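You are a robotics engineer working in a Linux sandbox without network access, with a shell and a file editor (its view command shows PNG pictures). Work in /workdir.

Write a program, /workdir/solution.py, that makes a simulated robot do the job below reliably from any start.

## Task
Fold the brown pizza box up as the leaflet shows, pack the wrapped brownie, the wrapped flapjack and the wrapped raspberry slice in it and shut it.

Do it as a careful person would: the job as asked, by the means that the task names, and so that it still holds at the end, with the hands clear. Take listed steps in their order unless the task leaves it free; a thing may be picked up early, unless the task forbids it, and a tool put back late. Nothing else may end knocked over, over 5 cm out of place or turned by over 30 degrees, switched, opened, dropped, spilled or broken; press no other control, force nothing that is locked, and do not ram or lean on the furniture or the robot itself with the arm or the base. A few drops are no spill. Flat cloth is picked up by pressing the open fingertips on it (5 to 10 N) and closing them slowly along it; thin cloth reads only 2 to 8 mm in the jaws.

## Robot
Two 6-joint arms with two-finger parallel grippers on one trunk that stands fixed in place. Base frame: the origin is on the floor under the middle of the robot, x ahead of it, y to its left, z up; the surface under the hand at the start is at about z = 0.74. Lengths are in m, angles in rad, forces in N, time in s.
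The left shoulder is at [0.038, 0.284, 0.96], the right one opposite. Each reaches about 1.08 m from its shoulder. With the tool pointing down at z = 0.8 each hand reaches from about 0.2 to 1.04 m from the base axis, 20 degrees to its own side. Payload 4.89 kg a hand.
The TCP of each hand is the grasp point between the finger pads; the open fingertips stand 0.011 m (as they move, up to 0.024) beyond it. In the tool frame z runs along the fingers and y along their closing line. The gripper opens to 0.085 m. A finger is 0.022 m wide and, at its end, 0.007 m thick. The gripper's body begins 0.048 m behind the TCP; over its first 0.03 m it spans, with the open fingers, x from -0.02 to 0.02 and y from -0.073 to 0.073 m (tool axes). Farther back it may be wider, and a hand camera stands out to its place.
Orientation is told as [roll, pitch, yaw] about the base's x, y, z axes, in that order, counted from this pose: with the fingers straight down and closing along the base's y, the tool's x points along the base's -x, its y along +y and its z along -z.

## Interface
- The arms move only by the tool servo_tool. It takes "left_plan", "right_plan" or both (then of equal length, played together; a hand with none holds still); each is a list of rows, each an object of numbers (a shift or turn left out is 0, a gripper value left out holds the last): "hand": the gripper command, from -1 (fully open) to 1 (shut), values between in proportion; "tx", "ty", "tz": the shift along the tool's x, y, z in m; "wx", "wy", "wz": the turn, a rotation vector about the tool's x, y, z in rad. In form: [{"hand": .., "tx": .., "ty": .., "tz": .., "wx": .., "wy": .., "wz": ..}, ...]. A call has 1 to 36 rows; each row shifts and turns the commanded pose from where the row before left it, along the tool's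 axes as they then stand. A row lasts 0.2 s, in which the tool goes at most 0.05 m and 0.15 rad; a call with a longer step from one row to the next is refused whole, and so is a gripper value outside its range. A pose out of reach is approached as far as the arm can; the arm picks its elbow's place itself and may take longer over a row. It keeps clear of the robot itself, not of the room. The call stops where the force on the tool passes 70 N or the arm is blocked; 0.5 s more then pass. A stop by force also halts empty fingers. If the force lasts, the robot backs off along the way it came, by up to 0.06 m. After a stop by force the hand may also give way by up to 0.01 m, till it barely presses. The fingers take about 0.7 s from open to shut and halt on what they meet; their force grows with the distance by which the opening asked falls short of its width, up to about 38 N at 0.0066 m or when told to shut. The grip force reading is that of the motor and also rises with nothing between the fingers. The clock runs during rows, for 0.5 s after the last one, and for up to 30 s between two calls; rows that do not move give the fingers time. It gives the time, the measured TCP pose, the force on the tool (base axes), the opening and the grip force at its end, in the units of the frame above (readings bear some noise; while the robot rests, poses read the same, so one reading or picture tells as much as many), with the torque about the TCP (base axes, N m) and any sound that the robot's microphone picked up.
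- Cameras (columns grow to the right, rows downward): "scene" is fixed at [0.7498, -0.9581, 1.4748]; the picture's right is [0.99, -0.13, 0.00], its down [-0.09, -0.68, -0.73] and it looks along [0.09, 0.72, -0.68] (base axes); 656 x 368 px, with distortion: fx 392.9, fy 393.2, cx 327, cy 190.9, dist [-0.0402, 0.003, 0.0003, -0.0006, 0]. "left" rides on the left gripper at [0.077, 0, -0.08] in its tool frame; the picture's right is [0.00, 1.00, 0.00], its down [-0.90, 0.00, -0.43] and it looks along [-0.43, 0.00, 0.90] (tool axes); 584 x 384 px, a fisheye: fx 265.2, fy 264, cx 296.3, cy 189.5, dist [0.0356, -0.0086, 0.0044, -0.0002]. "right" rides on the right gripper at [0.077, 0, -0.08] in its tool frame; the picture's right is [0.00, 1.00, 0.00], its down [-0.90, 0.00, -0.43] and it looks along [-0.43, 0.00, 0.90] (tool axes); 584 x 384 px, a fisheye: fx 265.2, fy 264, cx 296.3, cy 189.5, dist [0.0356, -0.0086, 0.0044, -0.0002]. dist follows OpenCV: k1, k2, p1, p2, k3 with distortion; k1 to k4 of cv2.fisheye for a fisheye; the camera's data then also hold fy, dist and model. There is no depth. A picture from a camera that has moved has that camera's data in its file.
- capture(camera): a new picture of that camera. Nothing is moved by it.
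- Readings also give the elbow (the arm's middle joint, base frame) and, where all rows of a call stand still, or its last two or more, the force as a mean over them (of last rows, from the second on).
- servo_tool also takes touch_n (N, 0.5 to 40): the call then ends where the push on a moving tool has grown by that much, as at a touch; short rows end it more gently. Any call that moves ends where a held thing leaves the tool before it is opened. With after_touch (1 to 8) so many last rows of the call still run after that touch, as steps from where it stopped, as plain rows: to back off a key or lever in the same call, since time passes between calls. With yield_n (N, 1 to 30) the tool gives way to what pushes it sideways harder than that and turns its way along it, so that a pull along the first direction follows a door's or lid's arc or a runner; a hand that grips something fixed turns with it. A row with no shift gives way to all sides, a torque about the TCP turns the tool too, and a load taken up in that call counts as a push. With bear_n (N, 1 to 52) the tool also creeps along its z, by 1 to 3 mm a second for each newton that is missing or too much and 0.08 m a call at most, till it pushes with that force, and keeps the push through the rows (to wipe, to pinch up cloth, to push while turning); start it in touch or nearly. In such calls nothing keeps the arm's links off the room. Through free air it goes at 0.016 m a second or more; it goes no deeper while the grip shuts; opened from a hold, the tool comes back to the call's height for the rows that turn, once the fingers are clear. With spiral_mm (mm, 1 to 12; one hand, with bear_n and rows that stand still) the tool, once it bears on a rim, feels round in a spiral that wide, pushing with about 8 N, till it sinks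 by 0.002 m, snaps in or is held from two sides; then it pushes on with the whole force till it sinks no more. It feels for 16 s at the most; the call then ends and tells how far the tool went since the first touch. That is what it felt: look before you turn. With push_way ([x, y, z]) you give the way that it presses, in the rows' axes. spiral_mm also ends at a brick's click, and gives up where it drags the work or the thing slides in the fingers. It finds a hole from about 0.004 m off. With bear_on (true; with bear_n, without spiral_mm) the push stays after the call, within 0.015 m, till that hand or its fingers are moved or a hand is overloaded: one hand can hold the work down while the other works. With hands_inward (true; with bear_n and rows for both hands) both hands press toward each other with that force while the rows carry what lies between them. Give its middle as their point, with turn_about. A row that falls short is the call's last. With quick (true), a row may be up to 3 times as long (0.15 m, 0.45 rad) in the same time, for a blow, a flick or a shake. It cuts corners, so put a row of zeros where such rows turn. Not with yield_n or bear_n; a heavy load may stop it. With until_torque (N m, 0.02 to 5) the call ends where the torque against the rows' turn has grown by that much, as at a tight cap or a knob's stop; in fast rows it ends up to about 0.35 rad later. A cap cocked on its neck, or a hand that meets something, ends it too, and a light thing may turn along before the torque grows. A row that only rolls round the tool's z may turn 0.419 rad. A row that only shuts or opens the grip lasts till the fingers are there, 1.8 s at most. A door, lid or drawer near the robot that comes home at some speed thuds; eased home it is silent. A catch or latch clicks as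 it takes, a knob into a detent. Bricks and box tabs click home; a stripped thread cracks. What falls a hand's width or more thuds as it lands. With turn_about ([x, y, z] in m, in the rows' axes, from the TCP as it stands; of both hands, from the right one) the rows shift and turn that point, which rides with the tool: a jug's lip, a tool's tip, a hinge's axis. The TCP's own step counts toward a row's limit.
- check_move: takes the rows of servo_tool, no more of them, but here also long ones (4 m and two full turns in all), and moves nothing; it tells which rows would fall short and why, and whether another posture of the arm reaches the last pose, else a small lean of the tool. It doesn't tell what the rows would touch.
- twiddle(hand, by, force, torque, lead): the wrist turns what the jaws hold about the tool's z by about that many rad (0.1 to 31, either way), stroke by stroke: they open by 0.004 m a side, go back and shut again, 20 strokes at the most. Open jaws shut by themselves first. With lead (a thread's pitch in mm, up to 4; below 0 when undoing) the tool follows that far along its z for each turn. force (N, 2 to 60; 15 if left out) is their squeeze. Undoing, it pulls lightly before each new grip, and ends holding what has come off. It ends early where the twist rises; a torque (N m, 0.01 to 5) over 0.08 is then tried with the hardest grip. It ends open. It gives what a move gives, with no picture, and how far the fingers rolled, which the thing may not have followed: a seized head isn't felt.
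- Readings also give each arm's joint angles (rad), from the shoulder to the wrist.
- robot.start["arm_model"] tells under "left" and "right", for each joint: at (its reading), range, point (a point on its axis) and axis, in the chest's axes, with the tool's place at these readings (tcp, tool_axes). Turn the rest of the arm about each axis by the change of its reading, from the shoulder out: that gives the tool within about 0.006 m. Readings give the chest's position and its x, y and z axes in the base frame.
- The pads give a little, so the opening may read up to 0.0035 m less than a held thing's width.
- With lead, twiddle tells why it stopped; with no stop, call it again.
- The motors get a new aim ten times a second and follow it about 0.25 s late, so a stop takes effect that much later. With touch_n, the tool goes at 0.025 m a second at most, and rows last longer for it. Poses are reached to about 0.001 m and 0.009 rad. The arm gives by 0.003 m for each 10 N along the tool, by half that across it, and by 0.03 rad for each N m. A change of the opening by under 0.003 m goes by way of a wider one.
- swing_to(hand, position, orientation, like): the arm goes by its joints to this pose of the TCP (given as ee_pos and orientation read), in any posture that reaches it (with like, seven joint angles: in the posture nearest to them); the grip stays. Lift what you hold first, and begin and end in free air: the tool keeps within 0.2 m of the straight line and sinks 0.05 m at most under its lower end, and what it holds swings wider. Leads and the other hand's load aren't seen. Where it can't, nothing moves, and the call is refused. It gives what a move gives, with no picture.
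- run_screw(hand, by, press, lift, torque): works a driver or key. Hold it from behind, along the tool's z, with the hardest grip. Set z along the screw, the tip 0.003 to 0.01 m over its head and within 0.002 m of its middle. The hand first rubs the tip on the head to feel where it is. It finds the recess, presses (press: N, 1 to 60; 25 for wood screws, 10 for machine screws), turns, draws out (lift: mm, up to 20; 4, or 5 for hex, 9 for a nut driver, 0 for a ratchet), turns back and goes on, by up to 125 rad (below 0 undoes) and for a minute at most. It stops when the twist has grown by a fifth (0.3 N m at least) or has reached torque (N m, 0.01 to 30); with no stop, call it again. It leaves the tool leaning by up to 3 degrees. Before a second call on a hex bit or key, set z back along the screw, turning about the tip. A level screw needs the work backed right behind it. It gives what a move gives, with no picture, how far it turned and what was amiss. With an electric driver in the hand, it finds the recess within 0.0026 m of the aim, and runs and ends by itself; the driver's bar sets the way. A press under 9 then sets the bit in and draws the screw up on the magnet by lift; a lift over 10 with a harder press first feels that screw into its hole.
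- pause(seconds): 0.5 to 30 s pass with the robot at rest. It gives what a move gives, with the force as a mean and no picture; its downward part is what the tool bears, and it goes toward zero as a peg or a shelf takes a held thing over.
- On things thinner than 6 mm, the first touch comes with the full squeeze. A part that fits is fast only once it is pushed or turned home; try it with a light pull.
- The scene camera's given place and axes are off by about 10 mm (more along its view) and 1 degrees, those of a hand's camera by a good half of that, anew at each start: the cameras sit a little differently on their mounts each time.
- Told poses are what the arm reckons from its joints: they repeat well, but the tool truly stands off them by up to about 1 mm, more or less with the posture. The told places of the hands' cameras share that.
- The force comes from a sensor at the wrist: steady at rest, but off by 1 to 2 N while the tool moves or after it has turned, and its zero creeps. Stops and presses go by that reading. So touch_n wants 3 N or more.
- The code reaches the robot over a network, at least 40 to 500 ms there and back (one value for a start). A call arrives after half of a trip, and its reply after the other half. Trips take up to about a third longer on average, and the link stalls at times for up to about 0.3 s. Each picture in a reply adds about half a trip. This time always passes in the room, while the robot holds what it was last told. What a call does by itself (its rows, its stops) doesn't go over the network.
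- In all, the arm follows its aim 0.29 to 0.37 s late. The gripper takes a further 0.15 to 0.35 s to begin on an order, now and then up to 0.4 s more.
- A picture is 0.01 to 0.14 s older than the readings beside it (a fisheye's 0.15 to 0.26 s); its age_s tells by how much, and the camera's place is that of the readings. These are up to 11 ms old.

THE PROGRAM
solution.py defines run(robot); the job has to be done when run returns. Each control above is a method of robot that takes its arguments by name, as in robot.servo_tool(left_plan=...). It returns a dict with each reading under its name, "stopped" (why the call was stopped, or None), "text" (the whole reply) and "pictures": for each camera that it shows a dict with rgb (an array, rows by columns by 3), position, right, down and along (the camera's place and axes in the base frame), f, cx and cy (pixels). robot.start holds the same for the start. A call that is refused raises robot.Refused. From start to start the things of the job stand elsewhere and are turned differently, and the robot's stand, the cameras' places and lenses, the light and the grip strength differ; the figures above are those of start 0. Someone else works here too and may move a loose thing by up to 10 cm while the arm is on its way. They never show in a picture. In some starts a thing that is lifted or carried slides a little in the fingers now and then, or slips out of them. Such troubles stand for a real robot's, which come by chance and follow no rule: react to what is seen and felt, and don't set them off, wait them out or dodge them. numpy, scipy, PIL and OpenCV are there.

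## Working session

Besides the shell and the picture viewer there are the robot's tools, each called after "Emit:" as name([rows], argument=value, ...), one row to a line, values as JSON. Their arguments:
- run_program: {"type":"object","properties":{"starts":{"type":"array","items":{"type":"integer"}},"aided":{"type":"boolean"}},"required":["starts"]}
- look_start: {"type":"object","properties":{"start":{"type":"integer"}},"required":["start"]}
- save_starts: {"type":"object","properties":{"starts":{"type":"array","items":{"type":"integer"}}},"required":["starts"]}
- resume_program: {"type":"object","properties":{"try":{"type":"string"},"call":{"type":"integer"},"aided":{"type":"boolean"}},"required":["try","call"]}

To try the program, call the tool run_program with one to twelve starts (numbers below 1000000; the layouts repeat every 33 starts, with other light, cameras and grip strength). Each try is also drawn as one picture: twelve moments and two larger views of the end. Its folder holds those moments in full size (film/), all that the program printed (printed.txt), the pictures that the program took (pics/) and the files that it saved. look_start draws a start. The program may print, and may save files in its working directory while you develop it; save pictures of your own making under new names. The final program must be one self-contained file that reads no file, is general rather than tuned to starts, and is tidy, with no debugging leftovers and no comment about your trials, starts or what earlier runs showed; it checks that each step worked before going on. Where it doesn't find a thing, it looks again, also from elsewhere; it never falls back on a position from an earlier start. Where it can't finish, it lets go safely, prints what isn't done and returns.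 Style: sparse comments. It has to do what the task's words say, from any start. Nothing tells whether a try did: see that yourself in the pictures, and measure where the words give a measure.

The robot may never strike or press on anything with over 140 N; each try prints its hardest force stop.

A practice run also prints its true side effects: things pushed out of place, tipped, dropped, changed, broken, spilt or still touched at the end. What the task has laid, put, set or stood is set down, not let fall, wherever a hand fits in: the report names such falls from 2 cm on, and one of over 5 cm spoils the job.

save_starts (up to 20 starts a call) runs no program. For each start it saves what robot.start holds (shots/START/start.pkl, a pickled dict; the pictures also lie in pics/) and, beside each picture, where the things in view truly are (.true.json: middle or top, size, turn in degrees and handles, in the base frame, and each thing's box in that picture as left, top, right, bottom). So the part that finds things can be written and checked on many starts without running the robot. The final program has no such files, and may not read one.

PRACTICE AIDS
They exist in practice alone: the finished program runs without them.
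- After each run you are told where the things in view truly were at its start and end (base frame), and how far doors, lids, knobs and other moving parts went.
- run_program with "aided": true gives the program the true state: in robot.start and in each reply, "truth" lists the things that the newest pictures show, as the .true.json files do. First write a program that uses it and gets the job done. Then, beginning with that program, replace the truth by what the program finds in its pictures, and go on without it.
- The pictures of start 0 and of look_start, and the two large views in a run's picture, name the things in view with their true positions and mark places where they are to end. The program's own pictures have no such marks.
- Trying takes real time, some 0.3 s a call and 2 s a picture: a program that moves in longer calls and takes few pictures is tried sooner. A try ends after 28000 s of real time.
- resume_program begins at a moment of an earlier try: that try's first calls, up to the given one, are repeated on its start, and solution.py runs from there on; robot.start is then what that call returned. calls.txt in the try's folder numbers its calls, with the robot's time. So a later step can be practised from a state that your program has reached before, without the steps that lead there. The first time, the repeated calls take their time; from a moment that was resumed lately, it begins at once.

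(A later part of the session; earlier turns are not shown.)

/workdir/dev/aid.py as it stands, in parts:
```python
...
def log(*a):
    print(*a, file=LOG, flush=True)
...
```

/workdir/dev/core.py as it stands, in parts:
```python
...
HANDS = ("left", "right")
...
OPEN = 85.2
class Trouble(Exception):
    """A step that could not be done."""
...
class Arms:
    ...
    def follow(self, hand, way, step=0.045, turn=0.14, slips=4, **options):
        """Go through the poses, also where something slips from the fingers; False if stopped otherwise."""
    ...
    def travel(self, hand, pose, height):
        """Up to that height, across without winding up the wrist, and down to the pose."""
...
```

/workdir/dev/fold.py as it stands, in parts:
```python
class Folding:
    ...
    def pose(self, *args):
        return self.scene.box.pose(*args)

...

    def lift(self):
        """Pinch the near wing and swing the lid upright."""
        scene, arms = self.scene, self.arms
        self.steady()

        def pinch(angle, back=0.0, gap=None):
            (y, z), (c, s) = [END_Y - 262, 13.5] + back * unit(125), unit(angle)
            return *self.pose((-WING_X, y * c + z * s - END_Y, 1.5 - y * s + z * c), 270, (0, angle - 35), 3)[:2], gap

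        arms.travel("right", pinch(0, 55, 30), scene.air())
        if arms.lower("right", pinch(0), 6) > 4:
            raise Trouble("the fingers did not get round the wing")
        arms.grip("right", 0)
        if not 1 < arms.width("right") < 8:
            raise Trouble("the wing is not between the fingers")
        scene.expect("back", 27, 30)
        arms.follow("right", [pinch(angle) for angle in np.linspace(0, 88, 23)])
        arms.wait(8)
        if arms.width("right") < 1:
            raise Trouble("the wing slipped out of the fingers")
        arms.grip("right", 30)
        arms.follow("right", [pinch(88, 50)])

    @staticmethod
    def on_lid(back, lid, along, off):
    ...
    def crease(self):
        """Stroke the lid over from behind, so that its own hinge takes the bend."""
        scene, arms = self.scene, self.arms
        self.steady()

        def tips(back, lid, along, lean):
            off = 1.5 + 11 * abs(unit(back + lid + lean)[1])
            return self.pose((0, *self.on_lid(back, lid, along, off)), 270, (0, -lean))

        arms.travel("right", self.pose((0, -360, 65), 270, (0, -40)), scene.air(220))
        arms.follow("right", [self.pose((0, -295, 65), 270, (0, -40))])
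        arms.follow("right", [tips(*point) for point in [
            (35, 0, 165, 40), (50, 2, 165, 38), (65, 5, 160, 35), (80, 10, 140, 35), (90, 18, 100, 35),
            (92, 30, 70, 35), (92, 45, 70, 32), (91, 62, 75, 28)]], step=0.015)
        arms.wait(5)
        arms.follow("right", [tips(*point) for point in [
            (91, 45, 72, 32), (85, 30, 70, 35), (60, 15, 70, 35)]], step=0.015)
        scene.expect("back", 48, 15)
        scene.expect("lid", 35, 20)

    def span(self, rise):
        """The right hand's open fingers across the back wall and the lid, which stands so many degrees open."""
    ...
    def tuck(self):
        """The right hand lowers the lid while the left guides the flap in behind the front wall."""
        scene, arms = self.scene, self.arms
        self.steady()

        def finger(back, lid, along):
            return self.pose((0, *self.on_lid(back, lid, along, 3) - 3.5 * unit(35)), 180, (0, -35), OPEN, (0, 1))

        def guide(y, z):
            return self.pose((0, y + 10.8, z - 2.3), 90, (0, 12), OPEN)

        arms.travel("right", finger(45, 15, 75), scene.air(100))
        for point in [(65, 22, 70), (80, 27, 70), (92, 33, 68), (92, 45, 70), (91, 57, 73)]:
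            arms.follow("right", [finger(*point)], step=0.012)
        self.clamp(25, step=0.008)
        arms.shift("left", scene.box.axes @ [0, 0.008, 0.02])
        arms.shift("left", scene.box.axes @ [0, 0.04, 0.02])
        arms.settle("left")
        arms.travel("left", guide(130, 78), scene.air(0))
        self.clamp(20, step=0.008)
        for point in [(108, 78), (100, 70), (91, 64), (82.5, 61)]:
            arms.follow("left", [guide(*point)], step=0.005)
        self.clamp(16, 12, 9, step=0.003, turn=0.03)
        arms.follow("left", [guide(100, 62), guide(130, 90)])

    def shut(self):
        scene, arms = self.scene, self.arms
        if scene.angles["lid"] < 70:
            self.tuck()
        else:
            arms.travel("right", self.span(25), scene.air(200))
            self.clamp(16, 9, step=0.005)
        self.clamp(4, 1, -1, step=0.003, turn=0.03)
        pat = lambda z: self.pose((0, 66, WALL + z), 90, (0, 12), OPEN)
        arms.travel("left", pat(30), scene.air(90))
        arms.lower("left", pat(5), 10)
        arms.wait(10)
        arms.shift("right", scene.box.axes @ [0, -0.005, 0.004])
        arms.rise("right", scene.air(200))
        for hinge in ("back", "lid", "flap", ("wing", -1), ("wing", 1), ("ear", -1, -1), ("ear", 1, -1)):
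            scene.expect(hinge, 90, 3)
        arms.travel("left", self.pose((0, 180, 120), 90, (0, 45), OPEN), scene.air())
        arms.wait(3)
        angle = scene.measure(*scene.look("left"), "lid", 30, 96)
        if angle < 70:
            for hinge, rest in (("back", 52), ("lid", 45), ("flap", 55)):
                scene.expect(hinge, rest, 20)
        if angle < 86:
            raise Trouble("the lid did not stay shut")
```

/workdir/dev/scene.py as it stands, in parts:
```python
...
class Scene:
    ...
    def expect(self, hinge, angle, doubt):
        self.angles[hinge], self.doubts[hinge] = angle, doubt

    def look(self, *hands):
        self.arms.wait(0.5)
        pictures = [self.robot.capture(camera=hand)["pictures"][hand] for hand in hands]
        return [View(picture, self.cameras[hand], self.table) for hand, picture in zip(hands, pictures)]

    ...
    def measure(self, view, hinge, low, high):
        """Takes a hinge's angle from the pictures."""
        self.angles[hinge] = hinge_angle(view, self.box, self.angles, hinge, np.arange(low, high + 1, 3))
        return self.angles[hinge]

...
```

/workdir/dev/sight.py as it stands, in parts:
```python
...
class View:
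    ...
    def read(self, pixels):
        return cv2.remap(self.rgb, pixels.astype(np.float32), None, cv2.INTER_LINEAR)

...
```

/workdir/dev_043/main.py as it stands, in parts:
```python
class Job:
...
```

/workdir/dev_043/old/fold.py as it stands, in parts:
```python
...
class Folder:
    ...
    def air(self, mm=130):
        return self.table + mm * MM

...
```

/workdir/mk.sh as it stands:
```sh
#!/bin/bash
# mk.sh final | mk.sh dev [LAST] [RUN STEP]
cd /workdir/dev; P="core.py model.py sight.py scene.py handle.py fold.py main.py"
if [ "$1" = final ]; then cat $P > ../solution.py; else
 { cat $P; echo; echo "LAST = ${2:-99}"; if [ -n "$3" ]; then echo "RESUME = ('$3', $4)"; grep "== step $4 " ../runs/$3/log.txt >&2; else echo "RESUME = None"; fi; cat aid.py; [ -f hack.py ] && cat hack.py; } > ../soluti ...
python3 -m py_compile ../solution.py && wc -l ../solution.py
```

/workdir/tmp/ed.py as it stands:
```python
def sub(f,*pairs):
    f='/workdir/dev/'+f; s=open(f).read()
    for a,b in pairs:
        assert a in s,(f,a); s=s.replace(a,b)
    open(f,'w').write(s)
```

```bash
cd /workdir; cut -c1-170 runs/053_start524/log.txt | grep -vE "overlook|^   bar|look p|let_go" | head -120
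```

```text
== step 18 shut the lid () call 510 real 0
#511 978s tuck.travel.follow2 R(1.4,-210.5,75.0) F(1,-1,-0) w85 box=(744,-8,741)0/t0 brow=(741,46,754)-180/t0 rasp=(745,-64,754)0/t0 LID=33.2 BW=47.1 RS=89
#512 979s tuck.travel.follow2 R(-0.4,-209.9,74.4) F(1,-1,-0) w85 brow=(742,46,754)-180/t0
#513 981s shut.tuck.follow2 R(-0.1,-162.3,90.5) F(0,-2,-1) w85 LID=34.6 BW=59.1 RBE=92 LBE=90
#514 983s shut.tuck.follow2 R(-0.1,-125.7,92.5) F(1,-2,-1) w85 LID=39.7 BW=73.0
#515 984s shut.tuck.follow2 R(0.1,-96.1,83.2) F(1,-2,-0) w85 LID=45.9 BW=84.0
#516 985s shut.tuck.follow2 R(0.1,-83.3,75.8) F(1,-1,-0) w85 BW=89.0 LID=49.6
#517 986s shut.tuck.follow2 R(0.2,-72.9,66.8) F(0,-2,0) w85 BW=90.5 LID=57.6
#518 988s tuck.clamp.follow2 R(0.4,-65.1,61.0) F(1,-4,2) w85 LID=63.7
#519 989s tuck.shift.follow2 L(-0.9,99.5,57.4) F(1,1,0) w85 box=(744,-7,741)0/t0 brow=(742,47,754)-180/t0 flap=(744,-12,754)-180/t0 rasp=(745,-63,754)0/t0 FW=89 IW=90 LID
#520 990s shift.follow2.follow2 L(2.5,102.9,74.5) F(1,0,-0) w85 LID=63.6
#521 991s tuck.shift.follow2 L(2.0,142.4,94.2) F(-1,0,-1) w85 brow=(742,48,754)-180/t0 LID=63.7
#522 992s shut.tuck.settle L(2.0,143.1,94.1) F(0,0,-0) w85 LID=63.5
#523 994s tuck.travel.follow2 L(0.1,140.9,75.9) F(-0,0,0) w85
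#524 995s tuck.clamp.follow2 R(0.7,-62.3,58.8) F(1,-2,1) w85 LID=68.4
#525 997s shut.tuck.follow2 L(-0.0,118.2,75.8) F(-1,0,1) w85 box=(744,-6,741)0/t0 rasp=(745,-62,754)0/t0 LID=68.0
#526 998s tuck.clamp.follow2 R(1.0,-62.2,59.6) F(-0,-4,6) w85 FLAP=52 LID=69.0
#527 1000s tuck.clamp.follow2 R(1.4,-62.0,58.7) F(-2,-8,10) w87 FLAP=40 BW=86.9 LID=74.9
#528 1001s tuck.clamp.follow2 R(1.8,-62.3,58.4) F(-5,-11,14) w87 box=(745,-6,741)0/t0 FLAP=32 LID=77.3 BW=85.9 LBE=89 RBE=89
#529 1002s shut.tuck.follow2 L(0.6,139.4,87.8) F(-0,-0,1) w85 brow=(743,48,754)-180/t0 flap=(744,-11,754)-180/t0 BW=90.4 FLAP=51 LID=79.5 LBE=90 RBE=90 stop 2 (right hand
#530 1003s tuck.follow2.follow2 L(-0.5,140.3,87.8) F(-1,-0,1) w85 BW=90.5 LID=79.3
#531 1004s shut.clamp.follow2 R(0.9,-58.8,48.0) F(0,-3,1) w85 LID=84.7
#532 1006s shut.clamp.follow2 R(1.2,-57.9,48.8) F(2,-3,4) w85 LID=85.3 FLAP=48
#533 1007s shut.clamp.follow2 R(1.1,-57.2,48.1) F(-1,-2,7) w85 LID=86.2 FLAP=40
#534 1008s shut.travel.follow2 L(-0.2,65.6,81.0) F(-1,-0,1) w85 FLAP=39 LID=86.3
#535 1010s shut.lower.follow2 L(-0.5,64.9,59.0) F(-2,-1,9) w85 FLAP=2 BW=89.7 LID=89.3
#536 1021s shut.wait BW=90.1 LID=88.9
#537 1022s shut.shift.follow2 R(0.7,-62.3,48.5) F(1,-2,0) w85
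#538 1023s rise.shift.follow2 R(0.6,-64.4,187.9) F(0,-2,-0) w85 flap=(745,-11,754)-180/t0
#539 1026s shut.travel.follow2 L(-0.6,179.2,120.4) F(2,-1,-1) w85 box=(745,-5,741)0/t0 brow=(743,49,754)-180/t0 rasp=(745,-61,754)0/t0 FLAP=23 LID=57.3 BW=66.7 LBE=89
#540 1027s shut.travel.follow2 L(-0.4,180.3,120.1) F(2,-1,-1) w85 BW=66.8 RBE=89
#541 1030s shut.wait BW=66.9
   angle lid 30.0 true 57.3
!! Could not shut the lid yet: the lid did not stay shut.
#544 1033s rise.shift.follow2 L(0.7,180.0,191.7) F(2,-1,-1) w85
#547 1038s go.travel.follow2 R(-41.5,-275.4,279.1) F(1,-2,0) w85 LID=55.7
#550 1044s go.travel.follow2 L(-45.8,185.1,279.0) F(2,1,1) w85 BW=52.6
   fit n2 (744.9,-4.4)-0.5 q0.95 s0.22 err [-0.1  0.6] -0.5
#553 1047s go.travel.follow2 L(-45.3,184.3,279.0) F(2,1,1) w85
#556 1052s watch.travel.follow2 R(-0.2,-329.9,190.3) F(-1,1,0) w85
#557 1056s hold.travel.follow2 L(-0.2,92.3,78.9) F(1,0,-1) w85
#558 1056s hold.travel.follow2 L(-0.2,93.7,78.3) F(1,0,-1) w85
   fit n2 (747.0,-5.4)-1.0 q0.76 s0.40 err [ 2.  -0.4] -1.0
#562 1060s steady.hold.follow2 L(0.1,92.9,77.9) F(2,1,-1) w85
#563 1061s hold.lower.follow2 L(0.2,93.0,58.3) F(-0,-1,-0) w85
#564 1063s steady.hold.bear L(1.7,94.3,54.3) F(-1,1,20) w86 FW=90
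#565 1067s tuck.travel.follow2 R(-0.8,-210.6,75.8) F(1,-1,-0) w85
#566 1068s tuck.travel.follow2 R(-0.1,-210.0,74.2) F(1,-1,-0) w85
#567 1070s shut.tuck.follow2 R(-0.1,-163.0,90.7) F(0,-1,-0) w85 box=(745,-6,741)0/t0
#568 1072s shut.tuck.follow2 R(0.1,-125.4,92.2) F(0,-1,-1) w85 LID=57.2 BW=59.6
#569 1073s shut.tuck.follow2 R(0.7,-99.3,91.3) F(-3,-11,15) w85 LID=61.0 BW=62.7 LBE=93 RBE=93 LW=91 RW=91
#570 1074s shut.tuck.follow2 R(1.5,-88.8,91.6) F(-8,-19,32) w82 box=(745,-5,741)0/t0 rasp=(746,-61,754)0/t0 LID=60.7 BW=63.7 LBE=99 RBE=99
#571 1076s shut.tuck.follow2 R(2.9,-81.3,85.8) F(-4,-25,40) w81 LID=60.2 BW=64.8 LBE=105 LW=90 RBE=105 RW=90
#572 1077s tuck.clamp.follow2 R(4.4,-77.7,83.2) F(-2,-38,47) w82 box=(747,-1,741)1/t0 brow=(744,53,754)-180/t0 flap=(746,-7,754)-180/t0 rasp=(747,-52,754)0/t0 LID=59.6 BW
#573 1078s tuck.shift.follow2 L(-0.2,101.3,60.8) F(-0,-0,0) w85 box=(744,55,741)1/t0 brow=(741,108,754)-179/t0 flap=(744,49,754)-180/t0 rasp=(745,8,754)1/t0 WT=86 BW=66.2
#574 1079s shift.follow2.follow2 L(1.4,102.3,74.1) F(-0,-1,0) w85 box=(744,58,741)1/t0 brow=(741,111,754)-180/t0 flap=(744,52,754)-180/t0 rasp=(745,11,754)1/t0 BW=66.0 LI
#575 1080s tuck.shift.follow2 L(2.2,142.1,94.0) F(-0,-0,-0) w85 BW=65.7 LBE=99 RBE=99 LW=89
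#576 1081s shut.tuck.settle L(2.1,142.2,93.9) F(-0,-1,1) w85 brow=(741,112,754)-180/t0 BW=65.6 LBE=97 RBE=97
#577 1083s tuck.travel.follow2 L(-0.4,140.6,76.2) F(-1,-1,2) w85 BW=65.4 LBE=95 RBE=95
#578 1084s tuck.clamp.follow2 R(0.4,-63.3,59.7) F(1,-3,2) w85 box=(744,65,741)1/t0 brow=(742,118,754)-180/t0 flap=(744,59,754)-180/t0 rasp=(745,18,754)1/t0 BW=65.5 LID=58
#579 1086s shut.tuck.follow2 L(-0.2,118.4,75.9) F(-1,0,2) w85 box=(744,66,741)0/t0 brow=(741,119,754)-180/t0 flap=(744,60,754)-180/t0 rasp=(744,18,754)1/t0 LID=58.6
#580 1087s shut.tuck.follow2 L(-0.5,111.0,67.9) F(-1,-1,1) w85
#581 1089s shut.tuck.follow2 L(-0.3,101.5,61.3) F(-2,-0,2) w85
#582 1090s shut.tuck.follow2 L(-0.2,92.8,58.7) F(-2,0,1) w85 BW=65.1 LBE=91 LID=58.5 RBE=93
#583 1091s tuck.clamp.follow2 R(0.5,-62.0,58.7) F(1,-3,4) w87 box=(744,66,741)1/t0 brow=(742,119,754)-180/t0 rasp=(745,19,754)1/t0 BW=65.2 LBE=92 LID=58.6
#584 1093s tuck.clamp.follow2 R(1.2,-61.6,59.8) F(1,-6,9) w85 BW=65.3 LID=58.8 RBE=94
#585 1094s tuck.clamp.follow2 R(1.5,-61.3,59.2) F(-0,-7,13) w85 brow=(742,120,754)-180/t0 BW=65.4 LBE=94
#586 1095s shut.tuck.follow2 L(-0.5,140.8,87.2) F(-2,-2,1) w85 box=(744,82,741)0/t0 brow=(742,135,754)180/t0 flap=(744,75,754)180/t0 rasp=(744,33,754)0/t0 BW=65.0 LID=58.
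#587 1097s shut.clamp.follow2 R(0.7,-59.0,52.0) F(1,-4,4) w86 box=(744,83,741)0/t0 brow=(742,136,754)180/t0 flap=(744,76,754)180/t0 rasp=(744,35,754)0/t0 LID=59.0 FLAP=20
#588 1098s shut.clamp.follow2 R(0.7,-58.5,51.1) F(0,-6,8) w85 BW=65.1
#589 1099s shut.clamp.follow2 R(0.2,-58.0,46.0) F(0,-4,1) w85 box=(744,93,741)0/t0 brow=(743,146,754)180/t0 flap=(744,86,754)180/t0 rasp=(744,44,754)0/t0 BW=64.3 LBE=92 L
#590 1102s shut.travel.follow2 L(0.1,65.5,80.5) F(-1,-1,2) w85 box=(745,109,741)0/t0 brow=(743,162,754)179/t0 flap=(745,101,754)179/t0 rasp=(745,60,754)0/t0 LID=47.7 BW=5
#591 1104s shut.lower.follow2 L(-0.1,65.7,55.9) F(-1,0,1) w85 flap=(745,102,754)179/t0 rasp=(745,61,754)0/t0 BW=58.0 LID=47.8
#593 1117s shut.shift.follow2 R(0.1,-63.0,51.0) F(0,-1,-0) w85 BW=53.4 LID=48.0
#594 1118s rise.shift.follow2 R(-0.0,-64.1,190.4) F(0,-2,-0) w85 BW=51.2
#595 1121s shut.travel.follow2 L(0.0,179.7,119.7) F(1,0,-2) w85
   angle lid 51.0 true 48.0
!! Could not shut the lid yet: the lid did not stay shut.
#599 1127s rise.shift.follow2 L(-0.6,180.1,192.0) F(1,-0,-2) w85
#602 1132s go.travel.follow2 R(-40.9,-275.4,279.1) F(0,-2,0) w85
#603 1133s go.travel.follow2 R(-40.9,-275.3,279.0) F(-0,-2,0) w85
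#606 1138s go.travel.follow2 L(-48.1,183.9,278.8) F(1,1,0) w85
#607 1139s go.travel.follow2 L(-48.7,185.1,279.0) F(2,1,0) w85
   fit n2 (746.7,1.3)1.3 q0.05 s7.19 err [   1.7 -107.7] 1.3
   fit n2 (746.1,110.7)-1.0 q0.93 s0.29 err [1.1 1.7] -1.0
#610 1143s go.travel.follow2 L(-45.9,68.8,279.0) F(2,1,0) w85
#613 1148s watch.travel.follow2 R(0.3,-330.3,190.1) F(-1,0,0) w85
#614 1152s hold.travel.follow2 L(-0.1,93.7,78.5) F(2,1,-2) w85
   fit n2 (746.9,109.7)-1.5 q0.83 s0.38 err [1.9 0.7] -1.5
#618 1156s steady.hold.follow2 L(-0.5,93.4,77.8) F(1,0,-2) w85
#619 1157s hold.lower.follow2 L(0.1,93.6,57.2) F(0,-1,0) w85
#620 1159s steady.hold.bear L(0.9,95.3,53.4) F(-2,2,23) w86 FW=90
#621 1163s tuck.travel.follow2 R(-0.4,-210.7,74.4) F(1,-1,-0) w85
#622 1166s shut.tuck.follow2 R(-0.3,-163.7,90.4) F(0,-1,-1) w85
#623 1167s shut.tuck.follow2 R(-0.3,-126.6,91.2) F(1,-1,-1) w85 brow=(744,162,754)179/t0 LID=57.1 BW=59.7
#624 1169s shut.tuck.follow2 R(-0.2,-99.9,90.4) F(-5,-11,15) w85 LID=60.8 LFE=91 RFE=91 BW=63.3 LBE=95 RBE=96 RW=89
#625 1170s shut.tuck.follow2 R(0.5,-89.5,91.2) F(-9,-18,32) w83 LID=60.4 BW=64.2 LBE=100 RBE=101 LW=88
#626 1171s shut.tuck.follow2 R(2.3,-81.5,85.3) F(-6,-25,39) w81 box=(745,110,741)0/t0 LID=60.0 BW=65.2 LBE=105 RBE=106 RW=88
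#627 1172s tuck.clamp.follow2 R(4.0,-78.4,82.3) F(-4,-36,44) w82 box=(747,114,741)0/t0 brow=(745,166,754)180/t0 flap=(746,106,754)180/t0 rasp=(747,65,754)0/t0 LID=59.4 BW
#628 1173s tuck.shift.follow2 L(-0.0,101.1,61.1) F(-0,-1,1) w85 box=(746,169,741)-1/t0 brow=(743,220,754)180/t0 flap=(745,160,754)179/t0 rasp=(745,119,754)-1/t0 BW=66.1 W
#629 1174s tuck.shift.follow2 L(0.1,142.2,81.4) F(0,-1,-1) w85 box=(746,175,741)-1/t0 brow=(744,226,754)180/t0 flap=(745,166,754)179/t0 rasp=(746,125,754)-1/t0 BW=65.8 LB
#630 1175s shut.tuck.settle L(0.3,141.2,81.6) F(0,-0,1) w85 box=(746,176,741)-1/t0 brow=(744,227,754)180/t0 BW=65.3 LBE=97 RBE=97
#631 1177s tuck.travel.follow2 L(-0.1,141.1,76.4) F(-1,-0,1) w85 rasp=(746,126,754)-1/t0 BW=65.0 LBE=95 RBE=94 LID=58.8
#632 1178s tuck.travel.follow2 L(-0.1,141.3,75.2) F(-1,-0,2) w85
#633 1179s tuck.clamp.follow2 R(0.3,-63.8,57.3) F(2,-3,3) w85 box=(747,182,741)-1/t0 brow=(745,234,754)180/t0 flap=(746,173,754)179/t0 rasp=(747,132,754)-1/t0 BW=65.1 RBE
#634 1181s shut.tuck.follow2 L(0.1,118.7,74.9) F(-1,0,2) w85 box=(747,183,741)-1/t0 brow=(745,234,754)179/t0
#635 1182s shut.tuck.follow2 L(0.0,110.5,67.6) F(-1,-1,1) w85 BW=65.2
#636 1184s shut.tuck.follow2 L(-0.7,101.6,60.5) F(-1,-1,1) w85 rasp=(746,132,754)-1/t0
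#637 1185s shut.tuck.follow2 L(-0.2,93.6,57.7) F(-1,0,2) w85 BW=65.0 LBE=94 RBE=94 LID=58.7
#638 1186s tuck.clamp.follow2 R(0.2,-62.8,55.4) F(1,-3,3) w86 brow=(745,235,754)180/t0 flap=(746,174,754)179/t0 rasp=(747,133,754)-1/t0 BW=64.9 LID=58.8
#639 1188s tuck.clamp.follow2 R(-0.0,-61.6,56.9) F(1,-7,10) w85 BW=65.0 LBE=95 RBE=95 LID=59.0
#640 1189s tuck.clamp.follow2 R(1.0,-61.8,55.8) F(-1,-8,12) w85 box=(747,184,741)-1/t0 BW=65.2 LBE=96 RBE=96
#641 1190s shut.tuck.follow2 L(-0.3,140.6,86.5) F(-0,-1,1) w85 box=(747,199,741)-1/t0 brow=(745,250,754)179/t0 flap=(746,189,754)178/t0 rasp=(747,148,754)-2/t0 BW=64.0 LB
#642 1192s shut.clamp.follow2 R(0.3,-59.5,49.0) F(0,-4,4) w86 box=(747,200,741)-1/t0 brow=(745,251,754)179/t0 flap=(747,190,754)178/t0 rasp=(747,150,754)-2/t0
#643 1193s shut.clamp.follow2 R(-0.5,-58.7,44.4) F(-0,-4,0) w85 box=(747,209,741)-1/t0 brow=(745,260,754)179/t0 flap=(746,199,754)178/t0 rasp=(746,158,754)-2/t0 BW=63.8 F
#644 1194s shut.clamp.follow2 R(0.1,-58.3,45.1) F(-0,-4,3) w86 box=(747,210,741)-1/t0 flap=(747,199,754)178/t0 rasp=(747,159,754)-2/t0 BW=64.1 LBE=90 RBE=93 LID=59.0
#645 1196s shut.travel.follow2 L(-0.8,66.1,80.5) F(-1,-0,2) w85 box=(747,226,741)-1/t0 brow=(746,276,754)179/t0 flap=(747,215,754)178/t0 rasp=(747,175,754)-2/t0 LID=49.7 
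#646 1196s shut.travel.follow2 L(-0.0,66.1,80.4) F(-1,-1,1) w85 box=(747,227,741)-1/t0 brow=(746,277,754)179/t0 LID=49.6
#647 1198s shut.lower.follow2 L(0.7,66.0,55.5) F(0,-0,0) w85 flap=(747,216,754)178/t0 BW=55.7 LID=49.8
#648 1209s shut.wait box=(748,227,741)-1/t0
```

```bash
cd /workdir; cat > tmp/e1.py <<'EOF'
from ed import sub
sub('fold.py',
('''        arms.travel("right", finger(45, 15, 75), scene.air(100))
        for point in [(65, 22, 70), (80, 27, 70), (92, 33, 68), (92, 45, 70), (91, 57, 73)]:
            arms.follow("right", [finger(*point)], step=0.012)
''','''        way = [(45, 15, 75), (65, 22, 70), (80, 27, 70), (92, 33, 68), (92, 45, 70), (91, 57, 73)]
        if scene.angles["lid"] > 45:
            # Pushed far from its hinge, a lid that is bent so far would catch on the back ears.
            way = [(38, 15, 45), (50, 45, 22), (70, 45, 14), (92, 45, 14), (92, 52, 40), way[-1]]
        arms.travel("right", finger(*way[0]), scene.air(100))
        if not arms.follow("right", [finger(*point) for point in way[1:]], step=0.012, touch_n=25):
            arms.follow("right", [finger(*way[0])], step=0.012)
            raise Trouble("the lid jams")
'''),
('''(("back", 52), ("lid", 45), ("flap", 55))''','''(("back", 52), ("lid", 55), ("flap", 45))'''))
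EOF
cd tmp && python3 e1.py && cd .. && cat > dev/hack.py <<'EOF'
FINE = ('LID', 'BW')
_load = load
def load(sc, d):
    aim = dict(sc.arms.aim); _load(sc, d); sc.arms.aim = aim; sc.arms.bearing = set(); sc.arms.gap = {h: OPEN for h in HANDS}
    for h, r in (("back", 52), ("lid", 55), ("flap", 45)): sc.expect(h, r, 20)
_att = Job.attempt
EOF
./mk.sh dev 99 049_start524 18; sed -n '545,556p' runs/053_start524/calls.txt | cut -c1-120; head -3 runs/053_start524/calls.txt | cut -c1-200
```

```text
1510 ../solution.py
545 1034.5 s servo_tool
546 1035.7 s servo_tool
547 1038.1 s servo_tool
548 1039.2 s pause
549 1039.4 s capture
550 1043.5 s servo_tool
551 1044.7 s pause
552 1044.9 s capture
553 1046.7 s servo_tool
554 1047.8 s pause
555 1048.0 s capture
556 1051.7 s servo_tool
1 1.7 s servo_tool
2 2.7 s servo_tool
3 3.9 s pause== step 18 shut the lid () call 509 real 1499
```

Emit:
resume_program(try="053_start524", call=555, aided=true)

```text
start 524: the program ran to its end; ended at 1418 s after 207 calls; force stops 0; side effects: none; picture: runs/054_start524/film.png
truly, at the start (base frame, m): brown pizza box middle [0.74, -0.139, 0.741], turned 179.0 degrees; wrapped brownie middle [0.676, 0.226, 0.751], turned 152.0 degrees; brown pizza box inside top [0.74, -0.141, 0.743], turned 179.0 degrees; wrapped flapjack middle [0.891, 0.317, 0.751], turned 137.0 degrees; wrapped raspberry slice middle [0.852, 0.176, 0.751], turned -73.0 degrees; brown pizza box right side middle [0.623, -0.138, 0.741], turned to 0.0 degrees (shut 90.0, open 0.0); brown pizza box right back ear middle [0.621, -0.259, 0.741], turned to 0.0 degrees (shut 90.0, open 0.0); brown pizza box back wall middle [0.738, -0.262, 0.741], turned to -0.0 degrees (shut 90.0, open 0.0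); brown pizza box right front ear middle [0.625, -0.015, 0.741], turned to -0.0 degrees (shut 90.0, open 0.0); brown pizza box right lid wing middle [0.629, -0.38, 0.741], turned to 0.0 degrees (shut 90.0, open 0.0); brown pizza box front wall middle [0.742, -0.017, 0.741], turned to -0.0 degrees (shut 90.0, open 0.0); brown pizza box lid middle [0.736, -0.379, 0.741], turned to 0.0 degrees (shut 90.0, open 0.0); brown pizza box left side middle [0.857, -0.141, 0.741], turned to 0.0 degrees (shut 90.0, open 0.0); brown pizza box left back ear middle [0.855, -0.263, 0.741], turned to 0.0 degrees (shut 90.0, open 0.0); brown pizza box wall top middle [0.742, 0.012, 0.741], turned to -0.0 degrees (shut 90.0, open 0.0); brown pizza box inner wall middle [0.743, 0.04, 0.741], turned to 0.0 degrees (shut 90.0, open 0.0)
truly, at the end (base frame, m): brown pizza box middle [0.749, -0.001, 0.741], turned 179.0 degrees; brown pizza box wall top middle [0.751, 0.092, 0.793], turned to 87.5 degrees (shut 90.0, open 0.0); brown pizza box back wall middle [0.747, -0.099, 0.767], turned to 87.5 degrees (shut 90.0, open 0.0); brown pizza box front wall middle [0.751, 0.096, 0.767], turned to 89.5 degrees (shut 90.0, open 0.0); brown pizza box inner wall middle [0.751, 0.089, 0.768], turned to 92.0 degrees (shut 90.0, open 0.0); brown pizza box lid flap middle [0.751, 0.084, 0.771], turned to 86.5 degrees (shut 90.0, open 0.0)
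truly, parts that move: brown pizza box right side turns from 90 (shut) to 0 (open) degrees: 0 at the start, 0 to 89.3 on the way, 89.3 at the end; brown pizza box right back ear turns from 90 (shut) to 0 (open) degrees: 0 at the start, 0 to 92.5 on the way, 89.4 at the end; brown pizza box back wall turns from 90 (shut) to 0 (open) degrees: -0 at the start, -0 to 90.5 on the way, 87.5 at the end; brown pizza box right front ear turns from 90 (shut) to 0 (open) degrees: -0 at the start, -0 to 89.6 on the way, 89.6 at the end; brown pizza box right lid wing turns from 90 (shut) to 0 (open) degrees: 0 at the start, 0 to 91.7 on the way, 88.9 at the end; brown pizza box front wall turns from 90 (shut) to 0 (open) degrees: -0 at the start, -0 to 90.5 on the way, 89.5 at the end; brown pizza box lid turns from 90 (shut) to 0 (open) degrees: 0 at the start, 0 to 92.8 on the way, 92.8 at the end; brown pizza box left side turns from 90 (shut) to 0 (open) degrees: 0 at the start, 0 to 89.3 on the way, 89.3 at the end
Could not shut the lid yet: the lid did not stay shut.
Could not shut the lid yet: the lid did not stay shut.
Could not shut the lid yet: the lid did not stay shut.
The box is folded, packed and shut.
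```

```bash
cd /workdir; cut -c1-170 runs/054_start524/log.txt | grep -vE "overlook|^   bar|look p|let_go|go.travel" | sed -E 's/ (brow|flap|rasp)=[^ ]*//g' | head -70
```

```text
== step 18 shut the lid () call 510 real 0
#511 1053s steady.watch.travel R(0.3,-329.8,190.7) F(-1,-0,0) w85
#512 1054s steady.watch.travel R(-0.0,-329.5,189.6) F(-1,0,0) w85
#513 1058s steady.hold.travel L(-0.8,93.1,78.0) F(2,-0,-1) w85 LS=89
#514 1059s steady.hold.travel L(-0.1,92.9,78.0) F(1,-0,-1) w85
   fit n2 (747.2,-5.5)-1.0 q0.77 s0.38 err [ 2.2 -0.5] -1.0
#518 1062s tuck.steady.hold L(0.6,93.7,78.1) F(1,1,-1) w85
#519 1064s steady.hold.lower L(0.7,93.6,58.6) F(-0,-1,1) w85
#520 1066s steady.hold.bear L(1.6,94.5,54.2) F(-3,2,22) w86 FW=90
#521 1070s shut.tuck.travel R(-0.7,-203.2,39.9) F(0,-1,-0) w85
#522 1070s shut.tuck.travel R(0.2,-203.6,40.4) F(1,-1,-1) w85
#523 1077s shut.tuck R(-0.0,-73.0,68.2) F(0,-0,1) w85 box=(745,-6,741)0/t0 BW=83.5 LID=64.9 LW=90 RW=91
#524 1078s shut.tuck.clamp R(-0.0,-64.5,61.6) F(0,-1,2) w85 BW=87.4 LID=66.7
#525 1079s shut.tuck.shift L(0.4,101.1,63.0) F(-0,-1,0) w85 WT=89 FW=89 LID=67.2
#526 1080s shut.tuck.shift L(-0.1,141.1,83.2) F(0,-0,-1) w85 box=(745,-5,741)0/t0 BW=86.0 LID=68.6
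#527 1081s shut.tuck.settle L(-0.0,141.1,83.5) F(-0,-1,0) w85 box=(745,-4,741)0/t0 BW=85.2 LID=69.2
#528 1083s shut.tuck.travel L(0.5,140.9,76.1) F(-1,-1,1) w85 BW=84.7 LID=69.7
#529 1084s shut.tuck.clamp R(0.3,-62.2,58.6) F(-0,-1,0) w85 BW=85.5 LID=73.8
#530 1086s shut.tuck L(0.9,119.0,75.8) F(-1,1,2) w85 BW=85.3 LID=73.6
#531 1087s shut.tuck L(1.2,112.5,67.2) F(0,4,0) w85 box=(746,-5,741)0/t0 BW=85.0 LID=72.1
#532 1089s shut.tuck L(1.4,103.3,61.3) F(1,5,-0) w85 BW=84.9 LID=71.2
#533 1090s shut.tuck L(1.5,95.7,57.9) F(-0,5,-2) w85 BW=84.7 LID=70.3
#534 1091s shut.tuck.clamp R(1.1,-63.1,64.6) F(-5,-8,17) w87 LID=70.7 BW=84.8
#535 1093s shut.tuck.clamp R(1.3,-62.5,66.0) F(-4,-11,23) w87 LID=71.1 BW=84.9
#536 1094s shut.tuck.clamp R(1.3,-61.9,67.1) F(-8,-12,30) w87 LID=71.5
#537 1095s shut.tuck L(1.2,126.7,73.0) F(-1,0,3) w85 box=(746,-5,742)0/t0 BW=86.7 LID=82.7 stop 2 (right hand): the held thing left the tool;  one
#538 1096s shut.tuck L(-0.2,140.3,88.4) F(-0,-1,1) w85 box=(746,-5,741)0/t0 BW=86.4 LID=79.8
#539 1098s shut.clamp R(0.9,-59.0,53.8) F(-0,-1,1) w85 BW=87.2 LID=83.7
#540 1099s shut.clamp R(1.0,-57.9,52.2) F(-1,-1,2) w85 BW=88.4 LID=85.4 LBE=90 RBE=90
#541 1100s shut.clamp R(1.3,-58.2,50.9) F(-0,-1,2) w85 LID=87.3
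#542 1102s shut.travel L(-0.0,65.6,81.9) F(-2,-1,2) w85 BW=87.9 LID=87.7
#543 1103s shut.travel L(-0.3,66.3,80.9) F(-1,-2,1) w85 LID=88.2
#544 1104s shut.lower L(-0.0,66.1,58.9) F(-2,0,6) w85 BW=87.4 LID=91.6 LBE=89 RBE=89
#545 1115s shut.wait BW=87.5 LID=91.5
#546 1116s shut.shift R(0.7,-63.1,54.1) F(-1,-1,0) w85 BW=87.6 LID=91.4
#547 1118s shut.rise.shift R(0.2,-65.6,193.6) F(-1,-1,0) w85
#548 1120s shut.travel L(0.3,180.2,120.4) F(2,1,-3) w85 LID=58.8 BW=64.0 LBE=88
#549 1124s shut.wait LID=58.9 BW=63.9
   angle lid 30.0 true 58.9
!! Could not shut the lid yet: the lid did not stay shut.
   fit n2 (745.7,-3.8)-1.2 q0.93 s0.24 err [-0.3  1.2] -1.2
#565 1146s steady.watch.travel R(-0.1,-329.5,189.5) F(-2,2,1) w85
#566 1150s steady.hold.travel L(0.4,92.3,78.7) F(0,1,-1) w85
#567 1151s steady.hold.travel L(0.2,92.7,78.7) F(1,1,-2) w85
   fit n2 (748.0,-5.1)-1.5 q0.78 s0.36 err [ 2.  -0.1] -1.5
#571 1154s tuck.steady.hold L(-0.2,93.6,78.9) F(1,1,-2) w85
#572 1155s steady.hold.lower L(-0.4,93.5,57.6) F(0,0,0) w85
#573 1157s steady.hold.bear L(1.8,94.6,53.8) F(-2,2,21) w86 FW=90
#574 1161s shut.tuck.travel R(-0.8,-203.8,40.6) F(-0,-0,1) w85
#575 1168s shut.tuck R(-1.5,-73.1,67.5) F(-0,0,0) w85 BW=83.6 LID=65.3 LBE=89 RW=90 LW=89
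#576 1169s shut.tuck.clamp R(-0.5,-64.6,60.7) F(0,-1,1) w85 BW=87.0 LID=67.6
#577 1170s shut.tuck.shift L(0.1,101.3,61.8) F(0,0,0) w85 FW=89 BW=87.1 LID=68.2
#578 1172s shut.tuck.shift L(-0.0,141.1,83.0) F(0,-0,0) w85 box=(746,-3,741)0/t0 BW=85.1 LID=70.0
#579 1173s shut.tuck.settle L(-0.0,141.1,83.0) F(-0,-0,0) w85 BW=85.0 LID=70.1
#580 1176s shut.tuck.travel L(-0.2,140.6,75.4) F(-1,1,2) w85 BW=84.8 LID=70.3
#581 1177s shut.tuck.clamp R(-1.2,-62.0,57.7) F(-0,-1,-0) w85 box=(746,-3,741)-1/t0 BW=85.5 LID=74.2
#582 1178s shut.tuck L(-0.2,118.9,75.3) F(-2,2,2) w85 BW=85.4 LID=73.7
#583 1180s shut.tuck L(0.5,112.5,67.3) F(1,5,1) w85 box=(746,-4,741)-1/t0 BW=85.1 LID=72.4
#584 1181s shut.tuck L(0.4,103.6,60.7) F(0,6,-0) w85 box=(747,-4,741)-1/t0 BW=84.9 LID=71.4
#585 1182s shut.tuck L(0.5,95.1,56.9) F(1,5,-3) w85 box=(747,-5,741)-1/t0 BW=84.7 LID=70.4
#586 1184s shut.tuck.clamp R(-0.4,-62.7,63.9) F(-7,-9,17) w87 box=(747,-4,741)-1/t0 LID=70.9 BW=84.8
#587 1185s shut.tuck.clamp R(-0.1,-62.4,65.6) F(-8,-11,25) w87 LID=71.2 BW=84.9
#588 1186s shut.tuck.clamp R(0.0,-61.5,66.8) F(-11,-15,30) w87 LID=71.3 BW=85.2
#589 1188s shut.tuck L(-0.4,136.9,83.2) F(-1,0,2) w85 BW=88.2 LID=81.2 RBE=90 LBE=90 stop 2 (right hand): the held thing left the tool;  one
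#590 1189s shut.tuck L(0.0,140.9,87.8) F(-1,-0,2) w85 BW=87.5 LID=81.7
#591 1190s shut.clamp R(-1.0,-58.0,49.1) F(-0,-1,1) w85 BW=88.3 LID=86.1
#592 1191s shut.clamp R(-0.7,-57.1,47.2) F(-0,-1,1) w85 BW=89.3 LID=88.0
#593 1192s shut.clamp R(-0.5,-57.4,47.3) F(-0,-1,3) w85 BW=89.4 LID=88.7
#594 1195s shut.travel L(0.8,66.4,81.7) F(-1,-0,2) w85 BW=89.7 LID=88.4
#595 1196s shut.travel L(-0.4,66.5,80.9) F(-1,-0,2) w85 BW=89.9 LID=88.2
```

```bash
cd /workdir; grep -B7 "slipped out" runs/0[34]*/log.txt | grep -vE "look p|fit n" | cut -c6-200 | head -50; grep -E "(carry|set_down).*left the tool" runs/0[34]*/log.txt | cut -c6-180
```

```text
044_start2/log.txt-   bar brow [715. 339.] 42 err [ 4.6 -2.6] 5.8
044_start2/log.txt-#44 81s clear.pick.travel L(-30.4,330.0,33.6) F(1,1,-0) w63
044_start2/log.txt-#45 82s clear.pick.lower L(-30.2,330.1,14.3) F(1,-0,0) w63
044_start2/log.txt-#46 84s clear.pick.grip L(-30.2,330.2,9.9) F(0,0,-0) w40
044_start2/log.txt-#47 87s put_aside.carry.travel L(-77.2,505.7,46.8) F(-1,1,-0) w33 flap=(761,174,751)-19/t0 stop 7 (left hand): the held thing left the tool;  one
044_start2/log.txt-#48 88s put_aside.carry.travel L(-110.0,621.3,47.0) F(-1,-1,-0) w33
044_start2/log.txt-#49 90s put_aside.carry.travel L(-110.5,623.8,46.6) F(-0,-1,0) w33
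044_start2/log.txt:!! Could not fold the sides up yet: the flapjack slipped out of the fingers.

044_start2/log.txt-#527 1050s pack.pick.travel L(-65.3,457.6,61.9) F(-0,-0,-0) w63
044_start2/log.txt-#528 1052s pack.pick.travel L(-65.9,458.3,61.9) F(-1,-0,-0) w63
044_start2/log.txt-#529 1054s pack.pick.lower L(-66.3,458.2,14.3) F(0,0,0) w63
044_start2/log.txt-#530 1057s pack.pick.grip L(-66.3,458.2,10.1) F(0,0,0) w40
044_start2/log.txt-#531 1059s pack.carry.travel L(-46.1,324.4,81.1) F(0,2,0) w33 flap=(673,452,751)-3/t0 stop 7 (left hand): the held thing left the tool;  one
044_start2/log.txt-#532 1062s pack.carry.travel L(-1.5,-3.5,83.3) F(0,0,-0) w33
044_start2/log.txt-#533 1063s pack.carry.travel L(0.4,-7.0,82.2) F(0,1,1) w33
044_start2/log.txt:!! Could not pack the flapjack yet: the flapjack slipped out of the fingers.

049_start524/log.txt-   bar rasp [854. 176.] 106 err [ 2.3 -0.5] -0.5
049_start524/log.txt-#100 187s clear.pick.travel L(112.6,254.2,62.3) F(-1,0,1) w63
049_start524/log.txt-#101 189s clear.pick.lower L(112.7,253.9,15.0) F(-0,-1,2) w63
049_start524/log.txt-#102 192s clear.pick.grip L(112.6,253.9,10.9) F(-0,-1,1) w40 rasp=(853,177,751)-73/t0
049_start524/log.txt-#103 194s put_aside.carry.travel L(19.7,353.2,80.0) F(-0,0,0) w32 rasp=(856,177,751)-73/t0 stop 7 (left hand): the held thing left the tool;  one
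049_start524/log.txt-#104 196s put_aside.carry.travel L(-109.2,486.0,79.6) F(0,-1,-1) w33
049_start524/log.txt-#105 197s put_aside.carry.travel L(-109.6,489.2,78.7) F(-0,-1,-0) w33
049_start524/log.txt:!! Could not fold the sides up yet: the raspberry slice slipped out of the fingers.
044_start2/log.txt:#47 87s put_aside.carry.travel L(-77.2,505.7,46.8) F(-1,1,-0) w33 flap=(761,174,751)-19/t0 stop 7 (left hand): the held thing left the tool;  one
044_start2/log.txt:#531 1059s pack.carry.travel L(-46.1,324.4,81.1) F(0,2,0) w33 flap=(673,452,751)-3/t0 stop 7 (left hand): the held thing left the tool;  one
049_start524/log.txt:#103 194s put_aside.carry.travel L(19.7,353.2,80.0) F(-0,0,0) w32 rasp=(856,177,751)-73/t0 stop 7 (left hand): the held thing left the tool;  one
```

```bash
cd /workdir && grep -E "^== step 1[3-6]" runs/049_start524/log.txt; awk '/^== step 14/,/^== step 15/' runs/049_start524/log.txt | cut -c1-150; python3 - <<'EOF'
import glob,re
# slide of held bars: difference between commanded slot and truth
for f in sorted(glob.glob('/workdir/runs/04[279]*/log.txt')):
    t=open(f).read()
    z=re.findall(r'(?:carry|set_down)\S* L.*?(brow|flap|rasp)=\(\d+,-?\d+,(\d+)\)-?\d+/t(\d+)',t)
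    print(f.split('/')[3], [(a,b,c) for a,b,c in z if int(c)>3])
EOF
```

```text
== step 13 pack the brownie ('brownie',) call 408 real 1171
== step 14 pack the flapjack ('flapjack',) call 432 real 1224
== step 15 pack the raspberry slice ('raspberry slice',) call 454 real 1275
== step 16 raise the lid () call 486 real 1351
== step 14 pack the flapjack ('flapjack',) call 432 real 1224
#433 821s pack.watch.travel R(1.0,-199.5,189.8) F(-1,2,0) w85
#434 822s pack.watch.travel R(-0.7,-200.6,189.9) F(-1,3,0) w85
#435 825s pack.pick.travel L(147.9,319.4,85.4) F(-2,-1,0) w63
#436 826s pack.pick.travel L(147.1,319.7,84.5) F(-1,-2,0) w63
#438 827s pack.pick.look p438_l
   bar flap [893. 317.] 136 err [ 2.2 -0.3] -1.0
#439 829s pack.pick.travel L(146.9,322.6,62.3) F(-2,-1,-0) w63
#440 832s pack.pick.lower L(147.5,323.0,15.4) F(1,-1,1) w63
#441 834s pack.pick.grip L(147.5,323.1,11.0) F(1,-1,0) w40 flap=(892,318,751)137/t0
#442 837s pack.carry.travel L(-0.4,-6.8,82.8) F(1,1,-0) w40 flap=(741,-12,823)-180/t0
#444 838s pack.check.look p444_l
#445 838s pack.check.look p445_r
   fit n2 (743.8,-4.1)-0.3 q0.90 s0.31 err [0.8 1.9] -0.3
#446 841s pack.carry.travel L(-0.6,-6.6,82.7) F(1,1,-1) w40 flap=(741,-11,823)-180/t0
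#447 842s pack.carry.travel L(0.3,-6.6,83.4) F(1,1,0) w40 flap=(742,-11,823)-180/t0
#448 846s pack.set_down.lower L(1.1,-6.7,13.8) F(-0,0,1) w40 brow=(741,42,754)180/t0 flap=(742,-11,754)-180/t0 stop 15 (left hand): the force on the t
#449 848s pack.set_down.grip L(1.1,-6.7,14.8) F(-0,0,-0) w46 brow=(740,49,754)-180/t0
#450 849s set_down.rise.shift L(0.7,-6.8,87.8) F(-0,0,-0) w46
#451 850s pack.set_down.settle L(0.8,-7.0,88.1) F(0,-0,-1) w46
#452 852s pack.travel L(-0.0,-6.8,130.4) F(-1,0,-1) w85
#454 853s pack.look p454_l
   bar flap [747. -10.] -0 err [4.7 0.6] -0.5
== step 15 pack the raspberry slice ('raspberry slice',) call 454 real 1275
042_start14 []
042_start16 []
042_start18 []
042_start19 []
042_start23 []
042_start8 []
047_start108 []
047_start142 []
047_start176 []
047_start211 []
047_start246 []
047_start281 []
047_start317 []
047_start351 []
047_start37 []
047_start387 []
047_start421 []
047_start71 []
049_start500 []
049_start503 []
049_start521 []
049_start522 []
049_start523 []
049_start524 []
049_start525 []
049_start526 []
```

```bash
cd /workdir && rm -f dev/hack.py && cat > tmp/e1.py <<'EOF'
from ed import sub
sub('fold.py',
('''    def lift(self):
''','''    def confirm_lid(self, rest, least):
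        """Look from behind whether the lid has come up."""
        scene = self.scene
        scene.expect("back", rest, 15)
        self.arms.travel("right", self.pose((0, -360, 250), 270, (0, -10), OPEN), scene.air(220))
        if scene.measure(*scene.look("right"), "back", 0, 90) < least:
            raise Trouble("the lid has not come up")

    def lift(self):
'''),
('''        arms.follow("right", [pinch(88, 50)])
''','''        arms.follow("right", [pinch(88, 50)])
        self.confirm_lid(28, 10)
'''),
('''        scene.expect("back", 48, 15)
        scene.expect("lid", 35, 20)
''','''        scene.expect("lid", 35, 20)
        self.confirm_lid(48, 22)
'''))
EOF
cd tmp && python3 e1.py && cd .. && ./mk.sh dev
```

```text
1513 ../solution.py
```

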